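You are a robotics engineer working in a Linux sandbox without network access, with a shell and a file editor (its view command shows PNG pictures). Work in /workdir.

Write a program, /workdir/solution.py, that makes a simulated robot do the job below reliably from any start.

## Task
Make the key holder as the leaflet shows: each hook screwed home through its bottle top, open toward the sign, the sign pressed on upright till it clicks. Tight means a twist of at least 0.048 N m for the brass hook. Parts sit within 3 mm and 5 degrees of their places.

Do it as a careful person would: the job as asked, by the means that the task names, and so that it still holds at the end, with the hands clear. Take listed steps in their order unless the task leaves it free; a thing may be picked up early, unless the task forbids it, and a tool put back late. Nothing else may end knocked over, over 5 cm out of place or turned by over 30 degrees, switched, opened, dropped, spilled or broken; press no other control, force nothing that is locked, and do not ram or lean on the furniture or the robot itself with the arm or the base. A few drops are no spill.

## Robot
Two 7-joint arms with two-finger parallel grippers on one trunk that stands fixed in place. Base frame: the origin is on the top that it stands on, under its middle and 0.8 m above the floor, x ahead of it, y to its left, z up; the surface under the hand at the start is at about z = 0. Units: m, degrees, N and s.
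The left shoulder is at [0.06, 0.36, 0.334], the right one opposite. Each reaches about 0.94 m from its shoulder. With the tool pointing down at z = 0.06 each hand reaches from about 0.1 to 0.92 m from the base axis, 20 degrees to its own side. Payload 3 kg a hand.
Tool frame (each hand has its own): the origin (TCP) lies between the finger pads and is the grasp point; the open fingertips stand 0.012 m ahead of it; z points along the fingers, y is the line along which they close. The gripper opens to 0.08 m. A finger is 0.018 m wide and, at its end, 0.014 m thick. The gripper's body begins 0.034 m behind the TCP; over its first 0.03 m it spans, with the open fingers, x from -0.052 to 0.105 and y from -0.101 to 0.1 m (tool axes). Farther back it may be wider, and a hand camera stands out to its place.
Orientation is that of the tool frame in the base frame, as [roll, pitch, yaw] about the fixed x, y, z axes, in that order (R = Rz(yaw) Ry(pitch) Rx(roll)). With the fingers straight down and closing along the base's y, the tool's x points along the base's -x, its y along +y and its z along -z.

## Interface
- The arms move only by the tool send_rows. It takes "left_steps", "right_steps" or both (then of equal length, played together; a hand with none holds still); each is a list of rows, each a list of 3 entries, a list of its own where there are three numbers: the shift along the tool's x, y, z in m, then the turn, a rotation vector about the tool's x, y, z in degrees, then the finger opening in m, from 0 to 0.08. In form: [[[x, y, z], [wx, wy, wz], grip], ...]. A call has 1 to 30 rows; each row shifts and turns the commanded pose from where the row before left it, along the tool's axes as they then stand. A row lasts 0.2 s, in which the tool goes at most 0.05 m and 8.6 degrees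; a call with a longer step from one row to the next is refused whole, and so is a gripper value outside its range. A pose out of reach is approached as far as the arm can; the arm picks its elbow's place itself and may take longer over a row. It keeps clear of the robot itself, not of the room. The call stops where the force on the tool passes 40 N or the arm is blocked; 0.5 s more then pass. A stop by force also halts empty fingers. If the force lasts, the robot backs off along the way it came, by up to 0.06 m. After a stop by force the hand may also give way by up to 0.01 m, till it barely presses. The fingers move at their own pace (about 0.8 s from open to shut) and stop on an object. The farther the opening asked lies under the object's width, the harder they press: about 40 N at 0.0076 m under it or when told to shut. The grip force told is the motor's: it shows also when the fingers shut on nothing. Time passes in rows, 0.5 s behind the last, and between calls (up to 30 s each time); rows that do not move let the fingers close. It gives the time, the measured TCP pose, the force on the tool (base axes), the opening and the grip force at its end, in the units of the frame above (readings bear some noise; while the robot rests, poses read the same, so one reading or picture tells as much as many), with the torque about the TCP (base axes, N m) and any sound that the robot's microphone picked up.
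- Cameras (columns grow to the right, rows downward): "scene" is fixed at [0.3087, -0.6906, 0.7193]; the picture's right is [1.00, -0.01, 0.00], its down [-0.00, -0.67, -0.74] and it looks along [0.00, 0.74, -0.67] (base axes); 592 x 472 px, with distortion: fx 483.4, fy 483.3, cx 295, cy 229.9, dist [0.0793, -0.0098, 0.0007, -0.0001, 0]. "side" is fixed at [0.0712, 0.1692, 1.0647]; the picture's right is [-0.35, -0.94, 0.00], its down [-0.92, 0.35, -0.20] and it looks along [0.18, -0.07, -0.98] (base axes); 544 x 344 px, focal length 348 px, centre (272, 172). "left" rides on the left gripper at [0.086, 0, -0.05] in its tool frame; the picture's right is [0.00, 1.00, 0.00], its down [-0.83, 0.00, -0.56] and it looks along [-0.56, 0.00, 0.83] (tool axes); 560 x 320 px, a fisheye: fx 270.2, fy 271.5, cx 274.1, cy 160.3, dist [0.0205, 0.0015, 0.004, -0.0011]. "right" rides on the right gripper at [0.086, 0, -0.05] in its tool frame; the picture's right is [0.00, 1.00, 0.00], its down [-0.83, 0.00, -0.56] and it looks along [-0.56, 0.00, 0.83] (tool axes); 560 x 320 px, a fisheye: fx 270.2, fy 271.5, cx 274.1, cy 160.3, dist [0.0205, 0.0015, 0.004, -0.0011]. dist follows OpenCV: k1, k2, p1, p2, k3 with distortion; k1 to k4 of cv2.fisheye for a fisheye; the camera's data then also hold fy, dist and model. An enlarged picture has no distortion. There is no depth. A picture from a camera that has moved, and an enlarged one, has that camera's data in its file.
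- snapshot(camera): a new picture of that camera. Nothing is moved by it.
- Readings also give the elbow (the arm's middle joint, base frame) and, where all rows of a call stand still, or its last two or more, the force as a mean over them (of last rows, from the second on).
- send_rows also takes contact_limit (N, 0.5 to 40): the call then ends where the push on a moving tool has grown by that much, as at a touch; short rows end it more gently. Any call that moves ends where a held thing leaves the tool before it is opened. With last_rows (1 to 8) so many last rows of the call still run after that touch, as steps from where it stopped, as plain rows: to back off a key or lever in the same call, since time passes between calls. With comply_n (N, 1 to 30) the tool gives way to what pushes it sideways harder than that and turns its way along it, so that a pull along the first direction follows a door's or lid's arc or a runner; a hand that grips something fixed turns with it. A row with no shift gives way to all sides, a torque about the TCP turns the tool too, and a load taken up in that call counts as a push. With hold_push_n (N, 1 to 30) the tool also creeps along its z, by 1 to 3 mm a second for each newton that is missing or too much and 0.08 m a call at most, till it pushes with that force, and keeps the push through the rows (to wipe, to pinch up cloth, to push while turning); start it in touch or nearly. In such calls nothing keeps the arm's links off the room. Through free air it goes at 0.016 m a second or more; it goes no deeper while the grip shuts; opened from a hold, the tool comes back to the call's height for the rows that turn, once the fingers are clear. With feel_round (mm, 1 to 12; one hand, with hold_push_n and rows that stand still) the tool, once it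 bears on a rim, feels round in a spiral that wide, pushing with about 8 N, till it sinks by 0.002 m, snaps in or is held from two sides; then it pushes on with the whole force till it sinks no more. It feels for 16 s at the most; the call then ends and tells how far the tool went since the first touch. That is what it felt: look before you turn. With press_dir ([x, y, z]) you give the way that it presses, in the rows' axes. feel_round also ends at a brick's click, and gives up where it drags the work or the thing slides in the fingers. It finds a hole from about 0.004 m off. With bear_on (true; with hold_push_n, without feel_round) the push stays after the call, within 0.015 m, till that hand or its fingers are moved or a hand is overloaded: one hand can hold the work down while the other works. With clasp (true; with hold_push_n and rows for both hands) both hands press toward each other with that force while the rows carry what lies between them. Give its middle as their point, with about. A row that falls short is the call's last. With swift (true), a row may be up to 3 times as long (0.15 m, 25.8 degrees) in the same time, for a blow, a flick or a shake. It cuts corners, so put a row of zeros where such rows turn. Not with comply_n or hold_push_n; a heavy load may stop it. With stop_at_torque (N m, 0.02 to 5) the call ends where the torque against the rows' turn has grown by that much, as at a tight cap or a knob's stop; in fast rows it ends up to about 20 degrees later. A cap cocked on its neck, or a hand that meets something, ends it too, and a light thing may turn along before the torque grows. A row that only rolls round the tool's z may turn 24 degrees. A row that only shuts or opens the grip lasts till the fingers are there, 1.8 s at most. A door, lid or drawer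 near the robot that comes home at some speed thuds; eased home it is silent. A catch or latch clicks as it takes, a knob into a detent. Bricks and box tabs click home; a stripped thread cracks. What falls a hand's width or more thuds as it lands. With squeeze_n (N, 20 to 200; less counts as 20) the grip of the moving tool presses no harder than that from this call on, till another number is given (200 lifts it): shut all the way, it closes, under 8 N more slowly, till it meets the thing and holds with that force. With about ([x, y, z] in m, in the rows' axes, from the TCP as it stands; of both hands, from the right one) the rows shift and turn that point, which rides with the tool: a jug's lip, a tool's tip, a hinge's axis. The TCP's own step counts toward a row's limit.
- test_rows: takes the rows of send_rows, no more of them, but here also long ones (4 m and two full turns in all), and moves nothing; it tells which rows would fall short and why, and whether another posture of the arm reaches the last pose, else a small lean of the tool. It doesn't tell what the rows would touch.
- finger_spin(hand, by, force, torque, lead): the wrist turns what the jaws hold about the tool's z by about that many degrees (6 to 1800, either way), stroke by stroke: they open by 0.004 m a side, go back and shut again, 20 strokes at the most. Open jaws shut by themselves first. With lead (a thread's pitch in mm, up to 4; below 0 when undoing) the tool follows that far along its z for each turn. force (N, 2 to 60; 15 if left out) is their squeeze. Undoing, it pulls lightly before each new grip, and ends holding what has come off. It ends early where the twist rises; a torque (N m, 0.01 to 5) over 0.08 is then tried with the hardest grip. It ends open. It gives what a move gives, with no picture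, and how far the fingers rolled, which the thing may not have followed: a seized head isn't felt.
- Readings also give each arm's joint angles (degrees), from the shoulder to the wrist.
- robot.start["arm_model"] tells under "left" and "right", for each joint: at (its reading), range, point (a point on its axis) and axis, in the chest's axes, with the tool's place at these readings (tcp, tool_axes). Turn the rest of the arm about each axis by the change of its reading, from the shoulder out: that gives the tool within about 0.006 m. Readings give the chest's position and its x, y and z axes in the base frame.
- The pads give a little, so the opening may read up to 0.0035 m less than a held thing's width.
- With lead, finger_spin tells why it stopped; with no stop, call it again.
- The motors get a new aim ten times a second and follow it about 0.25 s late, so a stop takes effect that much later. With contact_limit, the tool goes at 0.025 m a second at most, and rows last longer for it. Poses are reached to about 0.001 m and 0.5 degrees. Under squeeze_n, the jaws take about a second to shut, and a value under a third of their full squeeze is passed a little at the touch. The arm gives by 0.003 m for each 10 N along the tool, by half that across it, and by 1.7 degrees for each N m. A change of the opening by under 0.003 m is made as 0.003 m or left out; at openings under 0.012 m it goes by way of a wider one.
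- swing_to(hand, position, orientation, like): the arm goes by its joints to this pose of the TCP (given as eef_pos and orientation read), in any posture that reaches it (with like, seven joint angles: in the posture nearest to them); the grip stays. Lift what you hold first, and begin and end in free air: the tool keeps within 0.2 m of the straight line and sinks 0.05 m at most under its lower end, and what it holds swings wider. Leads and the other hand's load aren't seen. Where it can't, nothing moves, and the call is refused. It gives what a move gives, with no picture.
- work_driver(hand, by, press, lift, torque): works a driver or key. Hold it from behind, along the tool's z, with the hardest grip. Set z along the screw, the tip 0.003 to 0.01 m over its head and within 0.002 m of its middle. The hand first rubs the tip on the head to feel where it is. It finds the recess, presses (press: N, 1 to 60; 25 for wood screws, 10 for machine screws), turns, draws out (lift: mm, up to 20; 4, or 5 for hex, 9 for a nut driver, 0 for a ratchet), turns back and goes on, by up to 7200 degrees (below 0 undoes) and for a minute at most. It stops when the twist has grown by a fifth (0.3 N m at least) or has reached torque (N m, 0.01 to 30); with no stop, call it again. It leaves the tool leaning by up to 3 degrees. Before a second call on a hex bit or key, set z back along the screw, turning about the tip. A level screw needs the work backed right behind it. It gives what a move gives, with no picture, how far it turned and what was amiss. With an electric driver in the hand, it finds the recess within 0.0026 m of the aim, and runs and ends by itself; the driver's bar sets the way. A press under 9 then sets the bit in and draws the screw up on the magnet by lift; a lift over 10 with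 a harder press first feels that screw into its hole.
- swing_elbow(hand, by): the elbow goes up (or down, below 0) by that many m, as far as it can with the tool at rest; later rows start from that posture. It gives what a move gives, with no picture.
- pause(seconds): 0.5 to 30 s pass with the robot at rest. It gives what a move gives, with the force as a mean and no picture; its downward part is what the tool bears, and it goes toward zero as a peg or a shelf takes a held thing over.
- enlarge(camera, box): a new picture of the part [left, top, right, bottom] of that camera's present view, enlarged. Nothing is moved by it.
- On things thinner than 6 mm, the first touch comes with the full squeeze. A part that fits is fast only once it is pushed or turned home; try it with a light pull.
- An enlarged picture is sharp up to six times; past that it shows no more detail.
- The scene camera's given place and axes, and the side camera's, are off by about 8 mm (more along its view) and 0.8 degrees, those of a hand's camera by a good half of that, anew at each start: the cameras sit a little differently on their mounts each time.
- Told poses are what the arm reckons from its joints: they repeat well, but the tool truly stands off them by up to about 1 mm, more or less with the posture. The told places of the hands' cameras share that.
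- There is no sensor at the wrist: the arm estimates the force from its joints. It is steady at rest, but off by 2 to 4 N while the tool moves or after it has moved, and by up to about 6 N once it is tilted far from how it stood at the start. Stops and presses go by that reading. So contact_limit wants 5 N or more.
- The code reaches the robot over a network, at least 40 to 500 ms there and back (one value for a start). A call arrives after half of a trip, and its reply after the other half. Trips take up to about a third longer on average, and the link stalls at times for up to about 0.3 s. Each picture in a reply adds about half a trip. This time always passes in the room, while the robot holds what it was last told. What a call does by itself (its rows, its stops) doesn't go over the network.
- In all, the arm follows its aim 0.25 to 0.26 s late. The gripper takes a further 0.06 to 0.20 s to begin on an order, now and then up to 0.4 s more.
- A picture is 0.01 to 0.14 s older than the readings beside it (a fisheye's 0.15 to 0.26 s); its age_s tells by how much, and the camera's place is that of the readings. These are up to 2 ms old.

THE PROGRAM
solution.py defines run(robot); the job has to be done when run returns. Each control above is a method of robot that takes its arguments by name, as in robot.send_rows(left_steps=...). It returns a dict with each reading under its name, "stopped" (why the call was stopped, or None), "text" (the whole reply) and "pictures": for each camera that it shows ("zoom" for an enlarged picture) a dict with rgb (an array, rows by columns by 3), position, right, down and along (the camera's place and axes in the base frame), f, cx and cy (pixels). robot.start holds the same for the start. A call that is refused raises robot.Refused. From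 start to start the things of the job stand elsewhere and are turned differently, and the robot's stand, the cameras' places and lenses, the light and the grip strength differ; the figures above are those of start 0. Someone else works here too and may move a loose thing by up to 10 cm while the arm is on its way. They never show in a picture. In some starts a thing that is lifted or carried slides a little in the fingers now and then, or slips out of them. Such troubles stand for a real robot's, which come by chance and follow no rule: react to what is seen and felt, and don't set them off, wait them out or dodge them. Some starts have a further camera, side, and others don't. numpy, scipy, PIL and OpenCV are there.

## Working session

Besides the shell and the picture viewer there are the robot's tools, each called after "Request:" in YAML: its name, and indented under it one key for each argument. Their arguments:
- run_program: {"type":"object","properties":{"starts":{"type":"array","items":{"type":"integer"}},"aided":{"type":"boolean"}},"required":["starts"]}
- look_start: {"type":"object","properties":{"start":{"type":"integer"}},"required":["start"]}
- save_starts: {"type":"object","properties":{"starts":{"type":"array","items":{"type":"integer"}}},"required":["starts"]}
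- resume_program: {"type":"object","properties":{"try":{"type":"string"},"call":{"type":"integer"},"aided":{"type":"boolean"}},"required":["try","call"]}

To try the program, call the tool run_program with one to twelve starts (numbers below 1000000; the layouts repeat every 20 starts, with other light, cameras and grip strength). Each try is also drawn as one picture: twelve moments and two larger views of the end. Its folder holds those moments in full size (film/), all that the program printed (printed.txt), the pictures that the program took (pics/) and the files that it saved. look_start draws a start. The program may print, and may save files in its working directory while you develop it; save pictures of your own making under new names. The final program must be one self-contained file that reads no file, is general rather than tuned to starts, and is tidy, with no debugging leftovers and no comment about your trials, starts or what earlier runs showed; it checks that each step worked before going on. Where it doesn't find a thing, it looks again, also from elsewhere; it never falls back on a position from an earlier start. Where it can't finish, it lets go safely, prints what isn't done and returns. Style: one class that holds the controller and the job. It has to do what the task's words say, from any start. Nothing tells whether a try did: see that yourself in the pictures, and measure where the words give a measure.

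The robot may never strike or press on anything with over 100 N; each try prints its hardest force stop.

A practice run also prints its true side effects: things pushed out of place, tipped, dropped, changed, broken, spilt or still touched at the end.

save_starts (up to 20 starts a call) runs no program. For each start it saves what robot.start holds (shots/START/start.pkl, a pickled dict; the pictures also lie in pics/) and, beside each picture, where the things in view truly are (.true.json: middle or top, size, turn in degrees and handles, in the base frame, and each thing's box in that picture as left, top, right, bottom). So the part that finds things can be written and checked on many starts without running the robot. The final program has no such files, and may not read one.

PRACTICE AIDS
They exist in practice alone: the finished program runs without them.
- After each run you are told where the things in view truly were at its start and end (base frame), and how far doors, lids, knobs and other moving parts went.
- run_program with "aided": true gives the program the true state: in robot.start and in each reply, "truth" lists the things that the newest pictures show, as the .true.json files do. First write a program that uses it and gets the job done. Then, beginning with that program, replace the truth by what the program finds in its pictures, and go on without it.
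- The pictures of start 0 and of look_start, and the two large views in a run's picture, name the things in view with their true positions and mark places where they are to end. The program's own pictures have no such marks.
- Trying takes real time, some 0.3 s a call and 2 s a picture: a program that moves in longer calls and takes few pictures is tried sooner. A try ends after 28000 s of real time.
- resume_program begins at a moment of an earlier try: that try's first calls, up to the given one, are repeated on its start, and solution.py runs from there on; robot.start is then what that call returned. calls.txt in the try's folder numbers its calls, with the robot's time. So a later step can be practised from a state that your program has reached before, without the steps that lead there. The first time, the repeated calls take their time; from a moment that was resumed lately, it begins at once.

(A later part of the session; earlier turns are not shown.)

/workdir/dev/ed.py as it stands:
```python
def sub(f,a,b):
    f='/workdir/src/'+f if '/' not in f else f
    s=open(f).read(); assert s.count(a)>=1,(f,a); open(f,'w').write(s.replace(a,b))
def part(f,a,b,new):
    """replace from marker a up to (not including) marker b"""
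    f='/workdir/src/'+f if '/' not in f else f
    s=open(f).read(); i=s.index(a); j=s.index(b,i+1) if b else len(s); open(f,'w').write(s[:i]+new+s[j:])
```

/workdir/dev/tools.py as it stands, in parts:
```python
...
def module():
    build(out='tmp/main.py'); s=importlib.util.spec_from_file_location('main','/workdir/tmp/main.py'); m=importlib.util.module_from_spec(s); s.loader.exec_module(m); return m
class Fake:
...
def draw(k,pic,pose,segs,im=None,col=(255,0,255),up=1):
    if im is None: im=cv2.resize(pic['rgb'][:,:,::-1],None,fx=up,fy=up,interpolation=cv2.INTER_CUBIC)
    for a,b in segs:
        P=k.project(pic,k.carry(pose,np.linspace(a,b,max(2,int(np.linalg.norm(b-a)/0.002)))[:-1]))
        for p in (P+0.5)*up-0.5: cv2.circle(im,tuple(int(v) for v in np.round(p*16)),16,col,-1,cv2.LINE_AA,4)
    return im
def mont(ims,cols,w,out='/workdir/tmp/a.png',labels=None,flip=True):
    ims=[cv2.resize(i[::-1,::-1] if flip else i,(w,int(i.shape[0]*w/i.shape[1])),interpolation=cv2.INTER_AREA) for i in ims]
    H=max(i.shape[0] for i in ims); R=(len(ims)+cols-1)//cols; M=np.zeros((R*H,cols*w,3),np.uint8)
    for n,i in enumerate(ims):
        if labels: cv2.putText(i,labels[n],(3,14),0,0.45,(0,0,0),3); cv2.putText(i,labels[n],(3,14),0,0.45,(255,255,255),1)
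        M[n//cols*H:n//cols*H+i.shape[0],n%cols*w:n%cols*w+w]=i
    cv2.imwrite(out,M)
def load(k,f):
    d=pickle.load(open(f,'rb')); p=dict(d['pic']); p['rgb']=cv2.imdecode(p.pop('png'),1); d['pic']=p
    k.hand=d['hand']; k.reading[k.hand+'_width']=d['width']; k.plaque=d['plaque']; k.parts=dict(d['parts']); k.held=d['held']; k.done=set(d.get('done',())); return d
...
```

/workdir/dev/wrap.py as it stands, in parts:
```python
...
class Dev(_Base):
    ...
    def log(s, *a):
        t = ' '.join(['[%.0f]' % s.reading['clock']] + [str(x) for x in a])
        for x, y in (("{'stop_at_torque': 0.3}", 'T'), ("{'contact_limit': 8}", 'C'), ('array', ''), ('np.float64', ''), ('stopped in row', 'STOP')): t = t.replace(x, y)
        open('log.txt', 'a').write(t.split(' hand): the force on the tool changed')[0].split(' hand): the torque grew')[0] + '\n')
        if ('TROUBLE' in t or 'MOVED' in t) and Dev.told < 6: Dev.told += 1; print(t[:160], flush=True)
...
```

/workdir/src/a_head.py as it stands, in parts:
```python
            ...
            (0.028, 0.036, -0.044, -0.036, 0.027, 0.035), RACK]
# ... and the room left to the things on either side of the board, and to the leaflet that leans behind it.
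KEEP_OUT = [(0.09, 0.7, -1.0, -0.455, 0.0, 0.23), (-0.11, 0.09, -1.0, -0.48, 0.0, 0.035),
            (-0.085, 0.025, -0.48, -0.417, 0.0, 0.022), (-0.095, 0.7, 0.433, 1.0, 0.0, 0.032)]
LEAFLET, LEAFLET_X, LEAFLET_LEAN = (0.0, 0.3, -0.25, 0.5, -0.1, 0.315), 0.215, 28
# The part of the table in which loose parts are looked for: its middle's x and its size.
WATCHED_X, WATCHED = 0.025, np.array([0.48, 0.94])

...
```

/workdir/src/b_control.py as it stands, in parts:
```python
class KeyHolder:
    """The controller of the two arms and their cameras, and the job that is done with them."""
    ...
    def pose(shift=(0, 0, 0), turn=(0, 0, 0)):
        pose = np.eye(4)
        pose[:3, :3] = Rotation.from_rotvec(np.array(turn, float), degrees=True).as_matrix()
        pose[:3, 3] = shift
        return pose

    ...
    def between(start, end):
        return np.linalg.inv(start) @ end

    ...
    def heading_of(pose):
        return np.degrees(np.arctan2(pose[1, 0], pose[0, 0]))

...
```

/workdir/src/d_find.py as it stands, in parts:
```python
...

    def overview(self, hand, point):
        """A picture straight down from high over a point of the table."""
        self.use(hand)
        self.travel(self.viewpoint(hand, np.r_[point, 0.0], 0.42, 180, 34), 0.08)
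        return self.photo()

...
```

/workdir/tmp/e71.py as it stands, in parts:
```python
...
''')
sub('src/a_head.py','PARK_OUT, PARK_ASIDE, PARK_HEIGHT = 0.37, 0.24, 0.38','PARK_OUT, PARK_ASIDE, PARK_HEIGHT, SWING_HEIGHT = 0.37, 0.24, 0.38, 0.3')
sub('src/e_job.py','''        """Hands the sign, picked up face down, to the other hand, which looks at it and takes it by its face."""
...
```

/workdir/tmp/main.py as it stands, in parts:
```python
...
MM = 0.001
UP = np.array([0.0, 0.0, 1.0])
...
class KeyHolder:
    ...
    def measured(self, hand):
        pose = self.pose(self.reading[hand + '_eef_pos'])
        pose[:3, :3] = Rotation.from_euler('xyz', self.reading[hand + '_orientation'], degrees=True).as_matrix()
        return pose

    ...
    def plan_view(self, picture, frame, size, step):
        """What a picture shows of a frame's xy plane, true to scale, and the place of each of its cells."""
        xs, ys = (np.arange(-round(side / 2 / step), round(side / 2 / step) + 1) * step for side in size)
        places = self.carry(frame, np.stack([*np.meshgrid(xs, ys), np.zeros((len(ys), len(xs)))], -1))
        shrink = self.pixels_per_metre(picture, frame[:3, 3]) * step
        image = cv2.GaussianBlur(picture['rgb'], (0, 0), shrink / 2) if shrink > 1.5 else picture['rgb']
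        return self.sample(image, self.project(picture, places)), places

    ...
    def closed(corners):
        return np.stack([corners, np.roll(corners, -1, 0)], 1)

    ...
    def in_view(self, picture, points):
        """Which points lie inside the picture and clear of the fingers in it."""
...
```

Request:
run_program:
  starts: [160,161,162,164,169,170,171,172,174,176,177,178]
  aided: true

```text
start 160: the program ran to its end; ended at 71 s after 34 calls; force stops 0; side effects: none; picture: runs/075_start160/film.png
truly, at the start (base frame, m): drilled red top middle [0.417, 0.331, 0.015], turned 70.0 degrees; drilled orange top middle [0.335, 0.367, 0.012], turned -54.0 degrees; drilled yellow top middle [0.199, 0.3, 0.015], turned -75.0 degrees; drilled green top middle [0.202, 0.217, 0.015], turned 52.0 degrees; drilled blue top middle [0.329, 0.286, 0.015], turned 120.0 degrees; brass hook middle [0.425, 0.16, 0.061], turned -90.0 degrees; brass hook middle [0.425, 0.085, 0.061], turned -90.0 degrees; brass hook middle [0.425, 0.01, 0.061], turned -90.0 degrees; brass hook middle [0.425, -0.065, 0.061], turned -90.0 degrees; brass hook middle [0.425, -0.14, 0.061], turned -90.0 degrees; white sign middle [0.27, -0.3, 0.016], turned -152.0 degrees; key holder leaflet middle [0.661, 0.158, 0.133], turned -78.0 degrees; wooden hanger middle [0.668, 0.649, 0.006], turned -88.0 degrees; silver top board middle [0.36, 0.645, 0.024], turned -89.0 degrees; orange spray button middle [0.77, -0.47, 0.19], slid to -0.0 (shut 0.0, open 0.003); key holder board middle [0.33, 0.01, 0.017], turned -90.0 degrees
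truly, at the end (base frame, m): drilled red top middle [0.417, 0.331, 0.015], turned 70.0 degrees; drilled orange top middle [0.335, 0.367, 0.012], turned -54.0 degrees; drilled yellow top middle [0.199, 0.3, 0.015], turned -75.0 degrees; drilled green top middle [0.202, 0.217, 0.015], turned 52.0 degrees; drilled blue top middle [0.329, 0.286, 0.015], turned 120.0 degrees; brass hook middle [0.425, 0.16, 0.061], turned -90.0 degrees; brass hook middle [0.425, 0.085, 0.061], turned -90.0 degrees; brass hook middle [0.425, 0.01, 0.061], turned -90.0 degrees; brass hook middle [0.425, -0.065, 0.061], turned -90.0 degrees; brass hook middle [0.425, -0.14, 0.061], turned -90.0 degrees; white sign middle [0.27, -0.3, 0.016], turned -152.0 degrees; bit holder middle [0.57, -0.551, 0.189], turned to 0.0 degrees (shut 0.0, open 360.0); direction switch middle [0.483, -0.509, 0.16], slid to 0.0 (shut 0.0, open 0.008); cordless screwdriver middle [0.488, -0.507, 0.13], turned -28.0 degrees; screwdriver trigger middle [0.498, -0.512, 0.14], slid to -0.0 (shut 0.0, open 0.008); silver top board middle [0.36, 0.645, 0.024], turned -89.0 degrees
truly, parts that move: orange spray button slides from 0 (shut) to 3 (open) mm: -0 at the start, -0 to -0 on the way, -0 at the end; bit holder turns from 0 (shut) to 360 (open) degrees: 0 at the start, 0 to 0 on the way, 0 at the end; screwdriver trigger slides from 0 (shut) to 8 (open) mm: -0 at the start, -0 to -0 on the way, -0 at the end; direction switch slides from 0 (shut) to 8 (open) mm: 0 at the start, 0 to 0 on the way, 0 at the end

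start 161: the program crashed; ended at 59 s after 28 calls; force stops 0; side effects: none; picture: runs/075_start161/film.png
truly, at the start (base frame, m): drilled red top middle [0.279, 0.387, 0.015], turned 156.0 degrees; drilled orange top middle [0.384, 0.416, 0.012], turned -129.0 degrees; drilled yellow top middle [0.469, 0.394, 0.015], turned -92.0 degrees; drilled green top middle [0.422, 0.319, 0.015], turned 160.0 degrees; drilled blue top middle [0.189, 0.126, 0.015], turned -178.0 degrees; brass hook middle [0.425, 0.21, 0.061], turned -90.0 degrees; brass hook middle [0.425, 0.135, 0.061], turned -90.0 degrees; brass hook middle [0.425, 0.06, 0.061], turned -90.0 degrees; brass hook middle [0.425, -0.015, 0.061], turned -90.0 degrees; brass hook middle [0.425, -0.09, 0.061], turned -90.0 degrees; white sign middle [0.372, -0.236, 0.016], turned -81.0 degrees; key holder leaflet middle [0.655, 0.186, 0.133], turned -82.0 degrees; key holder board middle [0.33, 0.06, 0.017], turned -90.0 degrees; silver top board middle [0.36, 0.695, 0.024], turned -88.0 degrees; orange spray button middle [0.77, -0.42, 0.19], slid to -0.0 (shut 0.0, open 0.003); teal plaque middle [0.295, 0.06, 0.022], turned -90.0 degrees
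truly, at the end (base frame, m): drilled red top middle [0.279, 0.387, 0.015], turned 156.0 degrees; drilled orange top middle [0.384, 0.416, 0.012], turned -129.0 degrees; drilled yellow top middle [0.469, 0.394, 0.015], turned -92.0 degrees; drilled green top middle [0.422, 0.319, 0.015], turned 160.0 degrees; drilled blue top middle [0.189, 0.126, 0.015], turned -178.0 degrees; brass hook middle [0.425, 0.21, 0.061], turned -90.0 degrees; brass hook middle [0.425, 0.135, 0.061], turned -90.0 degrees; brass hook middle [0.425, 0.06, 0.061], turned -90.0 degrees; brass hook middle [0.425, -0.015, 0.061], turned -90.0 degrees; brass hook middle [0.425, -0.09, 0.061], turned -90.0 degrees; white sign middle [0.372, -0.236, 0.016], turned -81.0 degrees; key holder leaflet middle [0.655, 0.186, 0.133], turned -82.0 degrees; silver top board middle [0.36, 0.695, 0.024], turned -88.0 degrees; key holder board middle [0.33, 0.06, 0.017], turned -90.0 degrees; teal plaque middle [0.295, 0.06, 0.022], turned -90.0 degrees; wooden hanger middle [0.668, 0.699, 0.006], turned -88.0 degrees
truly, parts that move: orange spray button slides from 0 (shut) to 3 (open) mm: -0 at the start, -0 to -0 on the way, -0 at the end; screwdriver trigger slides from 0 (shut) to 8 (open) mm: -0 at the start, -0 to -0 on the way, -0 at the end; direction switch slides from 0 (shut) to 8 (open) mm: 0 at the start, 0 to 0 on the way, 0 at the end
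Traceback (most recent call last):
  File "solution.py", line 2098, in run
    if 'SCRIPT' in globals(): return SCRIPT(k)
                                     ~~~~~~^^^
  File "solution.py", line 1941, in SCRIPT
    p = k.overview(hand, k.carry(k.plaque, (0.25, y, 0))[:2])
  File "solution.py", line 913, in overview
    self.travel(self.viewpoint(hand, np.r_[point, 0.0], 0.42, 180, 34), 0.08)
    ~~~~~~~~~~~^^^^^^^^^^^^^^^^^^^^^^^^^^^^^^^^^^^^^^^^^^^^^^^^^^^^^^^^^^^^^^
  File "solution.py", line 388, in travel
    self.follow(self.route(goal) + [goal] * 2)
    ~~~~~~~~~~~^^^^^^^^^^^^^^^^^^^^^^^^^^^^^^^
  File "solution.py", line 291, in follow
    return any(self.send(rows[first:first + 30], **options) for first in range(0, len(rows), 30))
  File "solution.py", line 291, in <genexpr>
    return any(self.send(rows[first:first + 30], **options) for first in range(0, len(rows), 30))
               ~~~~~~~~~^^^^^^^^^^^^^^^^^^^^^^^^^^^^^^^^^^^
  File "solution.py", line 2012, in send
    try: return super().send(rows, **o)
                ~~~~~~~~~~~~^^^^^^^^^^^
  File "solution.py", line 286, in send
    raise RuntimeError(reply['stopped'] or 'a pose was out of reach')
RuntimeError: a pose was out of reach

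start 162: the program ran to its end; ended at 76 s after 35 calls; force stops 0; side effects: none; picture: runs/075_start162/film.png
truly, at the start (base frame, m): drilled red top middle [0.402, 0.191, 0.015], turned 16.0 degrees; drilled orange top middle [0.394, 0.267, 0.012], turned -159.0 degrees; drilled yellow top middle [0.423, 0.137, 0.015], turned -144.0 degrees; drilled green top middle [0.218, 0.183, 0.015], turned -127.0 degrees; drilled blue top middle [0.203, 0.266, 0.012], turned 41.0 degrees; brass hook middle [0.425, 0.06, 0.061], turned -90.0 degrees; brass hook middle [0.425, -0.015, 0.061], turned -90.0 degrees; brass hook middle [0.425, -0.09, 0.061], turned -90.0 degrees; brass hook middle [0.425, -0.165, 0.061], turned -90.0 degrees; brass hook middle [0.425, -0.24, 0.061], turned -90.0 degrees; white sign middle [0.366, -0.368, 0.016], turned -56.0 degrees; key holder leaflet middle [0.705, -0.025, 0.133], turned -96.0 degrees; orange spray button middle [0.77, -0.57, 0.19], slid to -0.0 (shut 0.0, open 0.003); wooden hanger middle [0.668, 0.549, 0.006], turned -88.0 degrees; silver top board middle [0.36, 0.545, 0.024], turned -88.0 degrees; cordless screwdriver middle [0.488, -0.607, 0.13], turned -28.0 degrees
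truly, at the end (base frame, m): drilled red top middle [0.402, 0.191, 0.015], turned 16.0 degrees; drilled orange top middle [0.394, 0.267, 0.012], turned -159.0 degrees; drilled yellow top middle [0.423, 0.137, 0.015], turned -144.0 degrees; drilled green top middle [0.218, 0.183, 0.015], turned -127.0 degrees; drilled blue top middle [0.203, 0.266, 0.012], turned 41.0 degrees; brass hook middle [0.425, 0.06, 0.061], turned -90.0 degrees; brass hook middle [0.425, -0.015, 0.061], turned -90.0 degrees; brass hook middle [0.425, -0.09, 0.061], turned -90.0 degrees; brass hook middle [0.425, -0.165, 0.061], turned -90.0 degrees; brass hook middle [0.425, -0.24, 0.061], turned -90.0 degrees; white sign middle [0.366, -0.368, 0.016], turned -56.0 degrees; cordless screwdriver middle [0.488, -0.607, 0.13], turned -28.0 degrees; bit holder middle [0.57, -0.651, 0.189], turned to 0.0 degrees (shut 0.0, open 360.0); battery pack middle [0.487, -0.607, 0.03], turned -28.0 degrees; silver top board middle [0.36, 0.545, 0.024], turned -88.0 degrees; orange spray button middle [0.77, -0.57, 0.19], slid to -0.0 (shut 0.0, open 0.003)
truly, parts that move: orange spray button slides from 0 (shut) to 3 (open) mm: -0 at the start, -0 to -0 on the way, -0 at the end; direction switch slides from 0 (shut) to 8 (open) mm: 0 at the start, 0 to 0 on the way, 0 at the end; screwdriver trigger slides from 0 (shut) to 8 (open) mm: -0 at the start, -0 to -0 on the way, -0 at the end; bit holder turns from 0 (shut) to 360 (open) degrees: 0 at the start, 0 to 0 on the way, 0 at the end

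start 164: the program ran to its end; ended at 74 s after 35 calls; force stops 0; side effects: none; picture: runs/075_start164/film.png
truly, at the start (base frame, m): drilled red top middle [0.189, 0.205, 0.015], turned -31.0 degrees; drilled orange top middle [0.303, 0.287, 0.015], turned 45.0 degrees; drilled yellow top middle [0.418, 0.327, 0.006], turned 47.0 degrees; drilled green top middle [0.383, 0.166, 0.015], turned 121.0 degrees; drilled blue top middle [0.195, 0.059, 0.015], turned -173.0 degrees; brass hook middle [0.425, 0.11, 0.061], turned -90.0 degrees; brass hook middle [0.425, 0.035, 0.061], turned -90.0 degrees; brass hook middle [0.425, -0.04, 0.061], turned -90.0 degrees; brass hook middle [0.425, -0.115, 0.061], turned -90.0 degrees; brass hook middle [0.425, -0.19, 0.061], turned -90.0 degrees; white sign middle [0.272, -0.292, 0.016], turned -19.0 degrees; key holder leaflet middle [0.655, 0.133, 0.133], turned -101.0 degrees; cordless screwdriver middle [0.488, -0.557, 0.13], turned -28.0 degrees; direction switch middle [0.483, -0.559, 0.16], slid to 0.0 (shut 0.0, open 0.008); screwdriver trigger middle [0.498, -0.562, 0.14], slid to -0.0 (shut 0.0, open 0.008); key holder board middle [0.33, -0.04, 0.017], turned -90.0 degrees
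truly, at the end (base frame, m): drilled red top middle [0.189, 0.205, 0.015], turned -31.0 degrees; drilled orange top middle [0.303, 0.287, 0.015], turned 45.0 degrees; drilled yellow top middle [0.418, 0.327, 0.006], turned 47.0 degrees; drilled green top middle [0.383, 0.166, 0.015], turned 121.0 degrees; drilled blue top middle [0.195, 0.059, 0.015], turned -173.0 degrees; brass hook middle [0.425, 0.11, 0.061], turned -90.0 degrees; brass hook middle [0.425, 0.035, 0.061], turned -90.0 degrees; brass hook middle [0.425, -0.04, 0.061], turned -90.0 degrees; brass hook middle [0.425, -0.115, 0.061], turned -90.0 degrees; brass hook middle [0.425, -0.19, 0.061], turned -90.0 degrees; white sign middle [0.272, -0.292, 0.016], turned -19.0 degrees; direction switch middle [0.483, -0.559, 0.16], slid to 0.0 (shut 0.0, open 0.008); bit holder middle [0.57, -0.601, 0.189], turned to 0.0 degrees (shut 0.0, open 360.0); cordless screwdriver middle [0.488, -0.557, 0.13], turned -28.0 degrees; screwdriver trigger middle [0.498, -0.562, 0.14], slid to -0.0 (shut 0.0, open 0.008); silver top board middle [0.36, 0.595, 0.024], turned -88.0 degrees
truly, parts that move: direction switch slides from 0 (shut) to 8 (open) mm: 0 at the start, 0 to 0 on the way, 0 at the end; screwdriver trigger slides from 0 (shut) to 8 (open) mm: -0 at the start, -0 to -0 on the way, -0 at the end; bit holder turns from 0 (shut) to 360 (open) degrees: 0 at the start, 0 to 0 on the way, 0 at the end

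start 169: the program ran to its end; ended at 82 s after 35 calls; force stops 0; side effects: none; picture: runs/075_start169/film.png
truly, at the start (base frame, m): drilled red top middle [0.181, 0.079, 0.013], turned 89.0 degrees; drilled orange top middle [0.428, 0.184, 0.015], turned -92.0 degrees; drilled yellow top middle [0.353, 0.182, 0.015], turned -164.0 degrees; drilled green top middle [0.296, 0.151, 0.015], turned -7.0 degrees; drilled blue top middle [0.438, 0.251, 0.015], turned 107.0 degrees; brass hook middle [0.425, 0.06, 0.061], turned -90.0 degrees; brass hook middle [0.425, -0.015, 0.061], turned -90.0 degrees; brass hook middle [0.425, -0.09, 0.061], turned -90.0 degrees; brass hook middle [0.425, -0.165, 0.061], turned -90.0 degrees; brass hook middle [0.425, -0.24, 0.061], turned -90.0 degrees; white sign middle [0.374, -0.39, 0.016], turned -100.0 degrees; cordless screwdriver middle [0.488, -0.607, 0.13], turned -28.0 degrees; direction switch middle [0.483, -0.609, 0.16], slid to 0.0 (shut 0.0, open 0.008); screwdriver trigger middle [0.498, -0.612, 0.14], slid to -0.0 (shut 0.0, open 0.008); bit holder middle [0.57, -0.651, 0.189], turned to 0.0 degrees (shut 0.0, open 360.0); orange spray button middle [0.77, -0.57, 0.19], slid to -0.0 (shut 0.0, open 0.003)
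truly, at the end (base frame, m): drilled red top middle [0.181, 0.079, 0.013], turned 89.0 degrees; drilled orange top middle [0.428, 0.184, 0.015], turned -92.0 degrees; drilled yellow top middle [0.353, 0.182, 0.015], turned -164.0 degrees; drilled green top middle [0.296, 0.151, 0.015], turned -7.0 degrees; drilled blue top middle [0.438, 0.251, 0.015], turned 107.0 degrees; brass hook middle [0.425, 0.06, 0.061], turned -90.0 degrees; brass hook middle [0.425, -0.015, 0.061], turned -90.0 degrees; brass hook middle [0.425, -0.09, 0.061], turned -90.0 degrees; brass hook middle [0.425, -0.165, 0.061], turned -90.0 degrees; brass hook middle [0.425, -0.24, 0.061], turned -90.0 degrees; white sign middle [0.374, -0.39, 0.016], turned -100.0 degrees; cordless screwdriver middle [0.488, -0.607, 0.13], turned -28.0 degrees; bit holder middle [0.57, -0.651, 0.189], turned to 0.0 degrees (shut 0.0, open 360.0); screwdriver trigger middle [0.498, -0.612, 0.14], slid to -0.0 (shut 0.0, open 0.008); battery pack middle [0.487, -0.607, 0.03], turned -28.0 degrees; silver top board middle [0.36, 0.545, 0.024], turned -88.0 degrees
truly, parts that move: direction switch slides from 0 (shut) to 8 (open) mm: 0 at the start, 0 to 0 on the way, 0 at the end; screwdriver trigger slides from 0 (shut) to 8 (open) mm: -0 at the start, -0 to -0 on the way, -0 at the end; bit holder turns from 0 (shut) to 360 (open) degrees: 0 at the start, 0 to 0 on the way, 0 at the end; orange spray button slides from 0 (shut) to 3 (open) mm: -0 at the start, -0 to -0 on the way, -0 at the end

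start 170: the program ran to its end; ended at 74 s after 34 calls; force stops 0; side effects: none; picture: runs/075_start170/film.png
truly, at the start (base frame, m): drilled red top middle [0.341, 0.252, 0.015], turned -13.0 degrees; drilled orange top middle [0.178, 0.269, 0.012], turned -21.0 degrees; drilled yellow top middle [0.291, 0.347, 0.015], turned 123.0 degrees; drilled green top middle [0.207, 0.326, 0.015], turned 36.0 degrees; drilled blue top middle [0.48, 0.345, 0.013], turned -145.0 degrees; brass hook middle [0.425, 0.16, 0.061], turned -90.0 degrees; brass hook middle [0.425, 0.085, 0.061], turned -90.0 degrees; brass hook middle [0.425, 0.01, 0.061], turned -90.0 degrees; brass hook middle [0.425, -0.065, 0.061], turned -90.0 degrees; brass hook middle [0.425, -0.14, 0.061], turned -90.0 degrees; white sign middle [0.257, -0.33, 0.016], turned 22.0 degrees; key holder leaflet middle [0.691, 0.184, 0.133], turned -80.0 degrees; key holder board middle [0.33, 0.01, 0.017], turned -90.0 degrees; teal plaque middle [0.295, 0.01, 0.022], turned -90.0 degrees; silver top board middle [0.36, 0.645, 0.024], turned -89.0 degrees; wooden hanger middle [0.668, 0.649, 0.006], turned -88.0 degrees
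truly, at the end (base frame, m): drilled red top middle [0.341, 0.252, 0.015], turned -13.0 degrees; drilled orange top middle [0.178, 0.269, 0.012], turned -21.0 degrees; drilled yellow top middle [0.291, 0.347, 0.015], turned 123.0 degrees; drilled green top middle [0.207, 0.326, 0.015], turned 36.0 degrees; drilled blue top middle [0.48, 0.345, 0.013], turned -145.0 degrees; brass hook middle [0.425, 0.16, 0.061], turned -90.0 degrees; brass hook middle [0.425, 0.085, 0.061], turned -90.0 degrees; brass hook middle [0.425, 0.01, 0.061], turned -90.0 degrees; brass hook middle [0.425, -0.065, 0.061], turned -90.0 degrees; brass hook middle [0.425, -0.14, 0.061], turned -90.0 degrees; white sign middle [0.257, -0.33, 0.016], turned 22.0 degrees; bit holder middle [0.57, -0.551, 0.189], turned to 0.0 degrees (shut 0.0, open 360.0); direction switch middle [0.483, -0.509, 0.16], slid to 0.0 (shut 0.0, open 0.008); cordless screwdriver middle [0.488, -0.507, 0.13], turned -28.0 degrees; screwdriver trigger middle [0.498, -0.512, 0.14], slid to -0.0 (shut 0.0, open 0.008); silver top board middle [0.36, 0.645, 0.024], turned -89.0 degrees
truly, parts that move: direction switch slides from 0 (shut) to 8 (open) mm: 0 at the start, 0 to 0 on the way, 0 at the end; screwdriver trigger slides from 0 (shut) to 8 (open) mm: -0 at the start, -0 to -0 on the way, -0 at the end; bit holder turns from 0 (shut) to 360 (open) degrees: 0 at the start, 0 to 0 on the way, 0 at the end

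start 171: the program ran to its end; ended at 71 s after 35 calls; force stops 0; side effects: none; picture: runs/075_start171/film.png
truly, at the start (base frame, m): drilled red top middle [0.308, 0.219, 0.015], turned -88.0 degrees; drilled orange top middle [0.397, 0.212, 0.015], turned -74.0 degrees; drilled yellow top middle [0.284, 0.319, 0.011], turned -94.0 degrees; drilled green top middle [0.462, 0.276, 0.015], turned -148.0 degrees; drilled blue top middle [0.339, 0.27, 0.015], turned -134.0 degrees; brass hook middle [0.425, 0.11, 0.061], turned -90.0 degrees; brass hook middle [0.425, 0.035, 0.061], turned -90.0 degrees; brass hook middle [0.425, -0.04, 0.061], turned -90.0 degrees; brass hook middle [0.425, -0.115, 0.061], turned -90.0 degrees; brass hook middle [0.425, -0.19, 0.061], turned -90.0 degrees; white sign middle [0.209, -0.084, 0.016], turned -89.0 degrees; key holder leaflet middle [0.651, 0.139, 0.133], turned -98.0 degrees; silver top board middle [0.36, 0.595, 0.024], turned -88.0 degrees; key holder board middle [0.33, -0.04, 0.017], turned -90.0 degrees; wooden hanger middle [0.668, 0.599, 0.006], turned -88.0 degrees; teal plaque middle [0.295, -0.04, 0.022], turned -90.0 degrees
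truly, at the end (base frame, m): drilled red top middle [0.308, 0.219, 0.015], turned -88.0 degrees; drilled orange top middle [0.397, 0.212, 0.015], turned -74.0 degrees; drilled yellow top middle [0.284, 0.319, 0.011], turned -94.0 degrees; drilled green top middle [0.462, 0.276, 0.015], turned -148.0 degrees; drilled blue top middle [0.339, 0.27, 0.015], turned -134.0 degrees; brass hook middle [0.425, 0.11, 0.061], turned -90.0 degrees; brass hook middle [0.425, 0.035, 0.061], turned -90.0 degrees; brass hook middle [0.425, -0.04, 0.061], turned -90.0 degrees; brass hook middle [0.425, -0.115, 0.061], turned -90.0 degrees; brass hook middle [0.425, -0.19, 0.061], turned -90.0 degrees; white sign middle [0.209, -0.084, 0.016], turned -89.0 degrees; direction switch middle [0.483, -0.559, 0.16], slid to 0.0 (shut 0.0, open 0.008); bit holder middle [0.57, -0.601, 0.189], turned to 0.0 degrees (shut 0.0, open 360.0); cordless screwdriver middle [0.488, -0.557, 0.13], turned -28.0 degrees; screwdriver trigger middle [0.498, -0.562, 0.14], slid to -0.0 (shut 0.0, open 0.008); silver top board middle [0.36, 0.595, 0.024], turned -88.0 degrees
truly, parts that move: direction switch slides from 0 (shut) to 8 (open) mm: 0 at the start, 0 to 0 on the way, 0 at the end; screwdriver trigger slides from 0 (shut) to 8 (open) mm: -0 at the start, -0 to -0 on the way, -0 at the end; bit holder turns from 0 (shut) to 360 (open) degrees: 0 at the start, 0 to 0 on the way, 0 at the end

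start 172: the program ran to its end; ended at 74 s after 34 calls; force stops 0; side effects: none; picture: runs/075_start172/film.png
truly, at the start (base frame, m): drilled red top middle [0.178, 0.154, 0.012], turned 173.0 degrees; drilled orange top middle [0.18, 0.317, 0.013], turned 6.0 degrees; drilled yellow top middle [0.424, 0.321, 0.015], turned 55.0 degrees; drilled green top middle [0.398, 0.243, 0.015], turned 60.0 degrees; drilled blue top middle [0.241, 0.33, 0.015], turned 132.0 degrees; brass hook middle [0.425, 0.16, 0.061], turned -90.0 degrees; brass hook middle [0.425, 0.085, 0.061], turned -90.0 degrees; brass hook middle [0.425, 0.01, 0.061], turned -90.0 degrees; brass hook middle [0.425, -0.065, 0.061], turned -90.0 degrees; brass hook middle [0.425, -0.14, 0.061], turned -90.0 degrees; white sign middle [0.3, -0.349, 0.013], turned -179.0 degrees; key holder leaflet middle [0.614, 0.116, 0.133], turned -90.0 degrees; key holder board middle [0.33, 0.01, 0.017], turned -90.0 degrees; teal plaque middle [0.295, 0.01, 0.022], turned -90.0 degrees; wooden hanger middle [0.668, 0.649, 0.006], turned -88.0 degrees; orange spray button middle [0.77, -0.47, 0.19], slid to -0.0 (shut 0.0, open 0.003)
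truly, at the end (base frame, m): drilled red top middle [0.178, 0.154, 0.012], turned 173.0 degrees; drilled orange top middle [0.18, 0.317, 0.013], turned 6.0 degrees; drilled yellow top middle [0.424, 0.321, 0.015], turned 55.0 degrees; drilled green top middle [0.398, 0.243, 0.015], turned 60.0 degrees; drilled blue top middle [0.241, 0.33, 0.015], turned 132.0 degrees; brass hook middle [0.425, 0.16, 0.061], turned -90.0 degrees; brass hook middle [0.425, 0.085, 0.061], turned -90.0 degrees; brass hook middle [0.425, 0.01, 0.061], turned -90.0 degrees; brass hook middle [0.425, -0.065, 0.061], turned -90.0 degrees; brass hook middle [0.425, -0.14, 0.061], turned -90.0 degrees; white sign middle [0.3, -0.349, 0.013], turned -179.0 degrees; bit holder middle [0.57, -0.551, 0.189], turned to 0.0 degrees (shut 0.0, open 360.0); direction switch middle [0.483, -0.509, 0.16], slid to 0.0 (shut 0.0, open 0.008); cordless screwdriver middle [0.488, -0.507, 0.13], turned -28.0 degrees; screwdriver trigger middle [0.498, -0.512, 0.14], slid to -0.0 (shut 0.0, open 0.008); silver top board middle [0.36, 0.645, 0.024], turned -89.0 degrees
truly, parts that move: orange spray button slides from 0 (shut) to 3 (open) mm: -0 at the start, -0 to -0 on the way, -0 at the end; screwdriver trigger slides from 0 (shut) to 8 (open) mm: -0 at the start, -0 to -0 on the way, -0 at the end; direction switch slides from 0 (shut) to 8 (open) mm: 0 at the start, 0 to 0 on the way, 0 at the end; bit holder turns from 0 (shut) to 360 (open) degrees: 0 at the start, 0 to 0 on the way, 0 at the end

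start 174: the program ran to its end; ended at 77 s after 34 calls; force stops 0; side effects: none; picture: runs/075_start174/film.png
truly, at the start (base frame, m): drilled red top middle [0.314, 0.247, 0.015], turned 92.0 degrees; drilled orange top middle [0.366, 0.261, 0.015], turned 14.0 degrees; drilled yellow top middle [0.219, 0.26, 0.015], turned -45.0 degrees; drilled green top middle [0.191, 0.034, 0.015], turned 48.0 degrees; drilled blue top middle [0.384, 0.367, 0.012], turned 80.0 degrees; brass hook middle [0.425, 0.16, 0.061], turned -90.0 degrees; brass hook middle [0.425, 0.085, 0.061], turned -90.0 degrees; brass hook middle [0.425, 0.01, 0.061], turned -90.0 degrees; brass hook middle [0.425, -0.065, 0.061], turned -90.0 degrees; brass hook middle [0.425, -0.14, 0.061], turned -90.0 degrees; white sign middle [0.398, -0.322, 0.016], turned 69.0 degrees; key holder leaflet middle [0.694, 0.173, 0.133], turned -73.0 degrees; orange spray button middle [0.77, -0.47, 0.19], slid to -0.0 (shut 0.0, open 0.003); wooden hanger middle [0.668, 0.649, 0.006], turned -88.0 degrees
truly, at the end (base frame, m): drilled red top middle [0.314, 0.247, 0.015], turned 92.0 degrees; drilled orange top middle [0.366, 0.261, 0.015], turned 14.0 degrees; drilled yellow top middle [0.219, 0.26, 0.015], turned -45.0 degrees; drilled green top middle [0.191, 0.034, 0.015], turned 48.0 degrees; drilled blue top middle [0.384, 0.367, 0.012], turned 80.0 degrees; brass hook middle [0.425, 0.16, 0.061], turned -90.0 degrees; brass hook middle [0.425, 0.085, 0.061], turned -90.0 degrees; brass hook middle [0.425, 0.01, 0.061], turned -90.0 degrees; brass hook middle [0.425, -0.065, 0.061], turned -90.0 degrees; brass hook middle [0.425, -0.14, 0.061], turned -90.0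 degrees; white sign middle [0.398, -0.322, 0.016], turned 69.0 degrees; bit holder middle [0.57, -0.551, 0.189], turned to 0.0 degrees (shut 0.0, open 360.0); direction switch middle [0.483, -0.509, 0.16], slid to 0.0 (shut 0.0, open 0.008); cordless screwdriver middle [0.488, -0.507, 0.13], turned -28.0 degrees; screwdriver trigger middle [0.498, -0.512, 0.14], slid to -0.0 (shut 0.0, open 0.008); silver top board middle [0.36, 0.645, 0.024], turned -88.0 degrees
truly, parts that move: orange spray button slides from 0 (shut) to 3 (open) mm: -0 at the start, -0 to -0 on the way, -0 at the end; bit holder turns from 0 (shut) to 360 (open) degrees: 0 at the start, 0 to 0 on the way, 0 at the end; direction switch slides from 0 (shut) to 8 (open) mm: 0 at the start, 0 to 0 on the way, 0 at the end; screwdriver trigger slides from 0 (shut) to 8 (open) mm: -0 at the start, -0 to -0 on the way, -0 at the end

start 176: the program ran to its end; ended at 78 s after 34 calls; force stops 0; side effects: none; picture: runs/075_start176/film.png
truly, at the start (base frame, m): drilled red top middle [0.434, 0.368, 0.012], turned -177.0 degrees; drilled orange top middle [0.187, 0.043, 0.015], turned 81.0 degrees; drilled yellow top middle [0.202, 0.1, 0.015], turned 160.0 degrees; drilled green top middle [0.196, 0.365, 0.013], turned -147.0 degrees; drilled blue top middle [0.261, 0.316, 0.015], turned 46.0 degrees; brass hook middle [0.425, 0.16, 0.061], turned -90.0 degrees; brass hook middle [0.425, 0.085, 0.061], turned -90.0 degrees; brass hook middle [0.425, 0.01, 0.061], turned -90.0 degrees; brass hook middle [0.425, -0.065, 0.061], turned -90.0 degrees; brass hook middle [0.425, -0.14, 0.061], turned -90.0 degrees; white sign middle [0.323, -0.292, 0.016], turned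 -151.0 degrees; key holder leaflet middle [0.688, 0.096, 0.133], turned -75.0 degrees; wooden hanger middle [0.668, 0.649, 0.006], turned -88.0 degrees; cordless screwdriver middle [0.488, -0.507, 0.13], turned -28.0 degrees; direction switch middle [0.483, -0.509, 0.16], slid to 0.0 (shut 0.0, open 0.008); orange spray button middle [0.77, -0.47, 0.19], slid to -0.0 (shut 0.0, open 0.003)
truly, at the end (base frame, m): drilled red top middle [0.434, 0.368, 0.012], turned -177.0 degrees; drilled orange top middle [0.187, 0.043, 0.015], turned 81.0 degrees; drilled yellow top middle [0.202, 0.1, 0.015], turned 160.0 degrees; drilled green top middle [0.196, 0.365, 0.013], turned -147.0 degrees; drilled blue top middle [0.261, 0.316, 0.015], turned 46.0 degrees; brass hook middle [0.425, 0.16, 0.061], turned -90.0 degrees; brass hook middle [0.425, 0.085, 0.061], turned -90.0 degrees; brass hook middle [0.425, 0.01, 0.061], turned -90.0 degrees; brass hook middle [0.425, -0.065, 0.061], turned -90.0 degrees; brass hook middle [0.425, -0.14, 0.061], turned -90.0 degrees; white sign middle [0.323, -0.292, 0.016], turned -151.0 degrees; bit holder middle [0.57, -0.551, 0.189], turned to 0.0 degrees (shut 0.0, open 360.0); direction switch middle [0.483, -0.509, 0.16], slid to 0.0 (shut 0.0, open 0.008); cordless screwdriver middle [0.488, -0.507, 0.13], turned -28.0 degrees; silver top board middle [0.36, 0.645, 0.024], turned -88.0 degrees; battery pack middle [0.487, -0.507, 0.03], turned -28.0 degrees
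truly, parts that move: direction switch slides from 0 (shut) to 8 (open) mm: 0 at the start, 0 to 0 on the way, 0 at the end; orange spray button slides from 0 (shut) to 3 (open) mm: -0 at the start, -0 to -0 on the way, -0 at the end; screwdriver trigger slides from 0 (shut) to 8 (open) mm: -0 at the start, -0 to -0 on the way, -0 at the end; bit holder turns from 0 (shut) to 360 (open) degrees: 0 at the start, 0 to 0 on the way, 0 at the end

start 177: the program ran to its end; ended at 77 s after 35 calls; force stops 0; side effects: none; picture: runs/075_start177/film.png
truly, at the start (base frame, m): drilled red top middle [0.331, 0.234, 0.015], turned -12.0 degrees; drilled orange top middle [0.266, 0.174, 0.015], turned 178.0 degrees; drilled yellow top middle [0.201, -0.02, 0.015], turned -109.0 degrees; drilled green top middle [0.18, 0.041, 0.013], turned -106.0 degrees; drilled blue top middle [0.188, 0.21, 0.015], turned 165.0 degrees; brass hook middle [0.425, 0.06, 0.061], turned -90.0 degrees; brass hook middle [0.425, -0.015, 0.061], turned -90.0 degrees; brass hook middle [0.425, -0.09, 0.061], turned -90.0 degrees; brass hook middle [0.425, -0.165, 0.061], turned -90.0 degrees; brass hook middle [0.425, -0.24, 0.061], turned -90.0 degrees; white sign middle [0.41, -0.348, 0.016], turned -112.0 degrees; key holder leaflet middle [0.71, -0.001, 0.133], turned -96.0 degrees; cordless screwdriver middle [0.488, -0.607, 0.13], turned -28.0 degrees; screwdriver trigger middle [0.498, -0.612, 0.14], slid to -0.0 (shut 0.0, open 0.008); key holder board middle [0.33, -0.09, 0.017], turned -90.0 degrees; orange spray button middle [0.77, -0.57, 0.19], slid to -0.0 (shut 0.0, open 0.003)
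truly, at the end (base frame, m): drilled red top middle [0.331, 0.234, 0.015], turned -12.0 degrees; drilled orange top middle [0.266, 0.174, 0.015], turned 178.0 degrees; drilled yellow top middle [0.201, -0.02, 0.015], turned -109.0 degrees; drilled green top middle [0.18, 0.041, 0.013], turned -106.0 degrees; drilled blue top middle [0.188, 0.21, 0.015], turned 165.0 degrees; brass hook middle [0.425, 0.06, 0.061], turned -90.0 degrees; brass hook middle [0.425, -0.015, 0.061], turned -90.0 degrees; brass hook middle [0.425, -0.09, 0.061], turned -90.0 degrees; brass hook middle [0.425, -0.165, 0.061], turned -90.0 degrees; brass hook middle [0.425, -0.24, 0.061], turned -90.0 degrees; white sign middle [0.41, -0.348, 0.016], turned -112.0 degrees; direction switch middle [0.483, -0.609, 0.16], slid to 0.0 (shut 0.0, open 0.008); cordless screwdriver middle [0.488, -0.607, 0.13], turned -28.0 degrees; bit holder middle [0.57, -0.651, 0.189], turned to 0.0 degrees (shut 0.0, open 360.0); screwdriver trigger middle [0.498, -0.612, 0.14], slid to -0.0 (shut 0.0, open 0.008); battery pack middle [0.487, -0.607, 0.03], turned -28.0 degrees
truly, parts that move: screwdriver trigger slides from 0 (shut) to 8 (open) mm: -0 at the start, -0 to -0 on the way, -0 at the end; orange spray button slides from 0 (shut) to 3 (open) mm: -0 at the start, -0 to -0 on the way, -0 at the end; direction switch slides from 0 (shut) to 8 (open) mm: 0 at the start, 0 to 0 on the way, 0 at the end; bit holder turns from 0 (shut) to 360 (open) degrees: 0 at the start, 0 to 0 on the way, 0 at the end

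start 178: the program crashed; ended at 71 s after 28 calls; force stops 0; side effects: none; picture: runs/075_start178/film.png
truly, at the start (base frame, m): drilled red top middle [0.445, 0.391, 0.015], turned -171.0 degrees; drilled orange top middle [0.193, 0.386, 0.015], turned -62.0 degrees; drilled yellow top middle [0.413, 0.315, 0.015], turned -90.0 degrees; drilled green top middle [0.332, 0.356, 0.015], turned 98.0 degrees; drilled blue top middle [0.18, 0.194, 0.013], turned 151.0 degrees; brass hook middle [0.425, 0.21, 0.061], turned -90.0 degrees; brass hook middle [0.425, 0.135, 0.061], turned -90.0 degrees; brass hook middle [0.425, 0.06, 0.061], turned -90.0 degrees; brass hook middle [0.425, -0.015, 0.061], turned -90.0 degrees; brass hook middle [0.425, -0.09, 0.061], turned -90.0 degrees; white sign middle [0.323, -0.186, 0.016], turned 165.0 degrees; key holder leaflet middle [0.71, 0.142, 0.133], turned -71.0 degrees; silver top board middle [0.36, 0.695, 0.024], turned -88.0 degrees; key holder board middle [0.33, 0.06, 0.017], turned -90.0 degrees; orange spray button middle [0.77, -0.42, 0.19], slid to -0.0 (shut 0.0, open 0.003); teal plaque middle [0.295, 0.06, 0.022], turned -90.0 degrees
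truly, at the end (base frame, m): drilled red top middle [0.445, 0.391, 0.015], turned -171.0 degrees; drilled orange top middle [0.193, 0.386, 0.015], turned -62.0 degrees; drilled yellow top middle [0.413, 0.315, 0.015], turned -90.0 degrees; drilled green top middle [0.332, 0.356, 0.015], turned 98.0 degrees; drilled blue top middle [0.18, 0.194, 0.013], turned 151.0 degrees; brass hook middle [0.425, 0.21, 0.061], turned -90.0 degrees; brass hook middle [0.425, 0.135, 0.061], turned -90.0 degrees; brass hook middle [0.425, 0.06, 0.061], turned -90.0 degrees; brass hook middle [0.425, -0.015, 0.061], turned -90.0 degrees; brass hook middle [0.425, -0.09, 0.061], turned -90.0 degrees; white sign middle [0.323, -0.186, 0.016], turned 165.0 degrees; key holder leaflet middle [0.71, 0.142, 0.133], turned -71.0 degrees; silver top board middle [0.36, 0.695, 0.024], turned -88.0 degrees; key holder board middle [0.33, 0.06, 0.017], turned -90.0 degrees; teal plaque middle [0.295, 0.06, 0.022], turned -90.0 degrees; wooden hanger middle [0.668, 0.699, 0.006], turned -88.0 degrees
truly, parts that move: orange spray button slides from 0 (shut) to 3 (open) mm: -0 at the start, -0 to -0 on the way, -0 at the end; screwdriver trigger slides from 0 (shut) to 8 (open) mm: -0 at the start, -0 to -0 on the way, -0 at the end; direction switch slides from 0 (shut) to 8 (open) mm: 0 at the start, 0 to 0 on the way, 0 at the end
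Traceback (most recent call last):
  File "solution.py", line 2098, in run
    if 'SCRIPT' in globals(): return SCRIPT(k)
                                     ~~~~~~^^^
  File "solution.py", line 1941, in SCRIPT
    p = k.overview(hand, k.carry(k.plaque, (0.25, y, 0))[:2])
  File "solution.py", line 913, in overview
    self.travel(self.viewpoint(hand, np.r_[point, 0.0], 0.42, 180, 34), 0.08)
    ~~~~~~~~~~~^^^^^^^^^^^^^^^^^^^^^^^^^^^^^^^^^^^^^^^^^^^^^^^^^^^^^^^^^^^^^^
  File "solution.py", line 388, in travel
    self.follow(self.route(goal) + [goal] * 2)
    ~~~~~~~~~~~^^^^^^^^^^^^^^^^^^^^^^^^^^^^^^^
  File "solution.py", line 291, in follow
    return any(self.send(rows[first:first + 30], **options) for first in range(0, len(rows), 30))
  File "solution.py", line 291, in <genexpr>
    return any(self.send(rows[first:first + 30], **options) for first in range(0, len(rows), 30))
               ~~~~~~~~~^^^^^^^^^^^^^^^^^^^^^^^^^^^^^^^^^^^
  File "solution.py", line 2012, in send
    try: return super().send(rows, **o)
                ~~~~~~~~~~~~^^^^^^^^^^^
  File "solution.py", line 286, in send
    raise RuntimeError(reply['stopped'] or 'a pose was out of reach')
RuntimeError: a pose was out of reach
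```

```bash
cd /workdir && python3 - <<'E'
import sys; sys.path.insert(0,'dev')
from ed import *
sub('a_head.py','''# ... and the room left to the things on either side of the board, and to the leaflet that leans behind it.
''','''# ... and the room left to the things on either side of the board.
''')
sub('a_head.py','''LEAFLET, LEAFLET_X, LEAFLET_LEAN = (0.0, 0.3, -0.25, 0.5, -0.1, 0.315), 0.215, 28
''','''# The leaflet leans back behind the board: from its lower edge, and all the room it may take till that is measured.
LEAFLET, LEAFLET_WIDTH, LEAFLET_LEAN = (-0.005, 0.3, -0.225, 0.225, -0.1, 0.315), 0.42, 28
LEAFLET_ROOM, LEAFLET_X = (0.0, 0.3, -0.25, 0.5, -0.1, 0.315), 0.215
''')
sub('a_head.py','WATCHED_X, WATCHED = 0.025, np.array([0.48, 0.94])','WATCHED_X, WATCHED = 0.045, np.array([0.52, 0.94])')
E
grep -n "self.plaque = None\|LEAFLET" src/*.py | cut -c1-170; grep -n "def spot_plaque\|def overviews\|def search\|def come_to\b\|def come_to(" src/*.py
```

```text
src/a_head.py:46:LEAFLET, LEAFLET_WIDTH, LEAFLET_LEAN = (-0.005, 0.3, -0.225, 0.225, -0.1, 0.315), 0.42, 28
src/a_head.py:47:LEAFLET_ROOM, LEAFLET_X = (0.0, 0.3, -0.25, 0.5, -0.1, 0.315), 0.215
src/b_control.py:19:        self.plaque = None
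src/b_control.py:122:            found.append((self.plaque @ self.pose((LEAFLET_X, 0, 0), (0, LEAFLET_LEAN, 0)), LEAFLET, 0.0))
src/d_find.py:19:    def spot_plaque(self, picture):
src/d_find.py:163:    def overviews(self):
src/d_find.py:171:    def search(self, name):
src/e_job.py:85:    def come_to(self, name):
```

```bash
cd /workdir && python3 - <<'E'
import sys; sys.path.insert(0,'dev')
from ed import *
sub('b_control.py','        self.plaque = None\n','        self.plaque = self.leaflet = None\n')
sub('b_control.py','''            found.append((self.plaque @ self.pose((LEAFLET_X, 0, 0), (0, LEAFLET_LEAN, 0)), LEAFLET, 0.0))
''','''            foot, solid = ((self.plaque @ self.pose((LEAFLET_X, 0, 0)), LEAFLET_ROOM) if self.leaflet is None
                           else (self.leaflet, LEAFLET))
            found.append((foot @ self.pose(turn=(0, LEAFLET_LEAN, 0)), solid, 0.0))
''')
sub('d_find.py','''    def overview(self, hand, point):
''','''    def spot_leaflet(self, picture):
        """The frame of the middle of the leaflet's lower edge, if a picture shows all of that, pale on the table."""
        step, best, foot = 2 * MM, 0.55, None
        for heading in range(-25, 26):
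            frame = self.plaque @ self.pose((0.29, 0.12, 0), heading * UP)
            view, cells = self.plan_view(picture, frame, (0.22, 0.7), step)
            light = np.log(view.mean(2) + 8)
            rise = np.tanh(light[:, 2:] - light[:, :-2]) * self.in_view(picture, cells)[:, 1:-1]
            score = cv2.blur(rise, (1, round(LEAFLET_WIDTH / step)), borderType=cv2.BORDER_CONSTANT)
            if score.max() > best:
                best, foot = score.max(), frame
                foot[:3, 3] = cells[:, 1:-1].reshape(-1, 3)[score.argmax()]
        self.best = best
        return foot

    def overview(self, hand, point):
''')
E
cat > dev/ex15.py <<'E'
import os; os.environ['OMP_NUM_THREADS']=os.environ['OPENBLAS_NUM_THREADS']='1'
import sys,time; sys.path.insert(0,'dev')
from tools import *
m=module(); k=m.KeyHolder(Fake()); ims=[]; lab=[]
for f in sorted(glob.glob(sys.argv[1])):
    d=load(k,f); p=d['pic']; t=time.time(); r=k.spot_leaflet(p); t=time.time()-t
    n=int(f.split('start')[1].split('/')[0])%20
    T=[x for g in glob.glob(f'shots/{n}/**/*.true.json',recursive=True) for x in (lambda j: j if isinstance(j,list) else j['things'])(json.load(open(g))) if 'leaflet' in x['name']][0]
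    true=k.pose((*T['centre'][:2],0),(T['yaw']+90)*m.UP)@k.pose((-0.193/2,0,0))
    e=None if r is None else k.between(true,r)
    print(f[9:],d['hand'],'score %.2f'%getattr(k,'best',0),'%.1fs'%t,None if r is None else (np.round(e[:2,3]*1e3,1),round(k.heading_of(e),1)))
    im=p['rgb'][:,:,::-1].copy()
    if r is not None:
        face=k.closed(np.array([(0,-.21,0),(0,.21,0),(0,.21,.297),(0,-.21,.297)]))
        im=draw(k,p,r@k.pose(turn=(0,m.LEAFLET_LEAN,0)),face)
    ims.append(im); lab.append(f[9:17]+d['hand'])
mont(ims[1::2][:9] if len(ims)>12 else ims,3,560,labels=lab[1::2][:9] if len(ims)>12 else lab)
E
python3 dev/ex15.py 'runs/075_*/d*_leaf.pkl'
```

```text
start160/d003_leaf.pkl right score 0.80 0.5s (array([-1.7, -0.9]), np.float64(-0.5))
start160/d004_leaf.pkl left score 0.77 0.6s (array([-1.7,  5.1]), np.float64(-0.5))
start162/d003_leaf.pkl right score 0.77 0.5s (array([-1. ,  5.9]), np.float64(0.3))
start162/d004_leaf.pkl left score 0.85 0.4s (array([-0.9,  3.9]), np.float64(0.3))
start164/d003_leaf.pkl right score 0.81 0.3s (array([-1.1, -2.2]), np.float64(0.3))
start164/d004_leaf.pkl left score 0.85 0.4s (array([-1.1, -4.2]), np.float64(0.3))
start169/d003_leaf.pkl right score 0.87 0.4s (array([-1.3, -3.9]), np.float64(-0.1))
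start169/d004_leaf.pkl left score 0.83 0.4s (array([-3.3,  4.1]), np.float64(-0.1))
start170/d003_leaf.pkl right score 0.76 0.5s (array([0.3, 3.9]), np.float64(-0.2))
start170/d004_leaf.pkl left score 0.77 0.5s (array([-1.7, -4.1]), np.float64(-0.2))
start171/d003_leaf.pkl right score 0.81 0.4s (array([ 0.2, -1.8]), np.float64(-0.1))
start171/d004_leaf.pkl left score 0.78 0.4s (array([-0.9, -6.5]), np.float64(0.9))
start172/d003_leaf.pkl right score 0.85 0.4s (array([-1.2, -0.1]), np.float64(0.1))
start172/d004_leaf.pkl left score 0.86 0.4s (array([-1.4,  5.1]), np.float64(-0.9))
start174/d003_leaf.pkl right score 0.77 0.4s (array([-0.1, -0.7]), np.float64(0.1))
start174/d004_leaf.pkl left score 0.82 0.4s (array([ 1.9, -2.7]), np.float64(0.1))
start176/d003_leaf.pkl right score 0.74 0.4s (array([ 0.1, -4.4]), np.float64(0.1))
start176/d004_leaf.pkl left score 0.77 0.4s (array([0.1, 3.6]), np.float64(0.1))
start177/d003_leaf.pkl right score 0.84 0.4s (array([-0.5,  6.9]), np.float64(-0.2))
start177/d004_leaf.pkl left score 0.82 0.4s (array([1.5, 6.9]), np.float64(-0.2))
```

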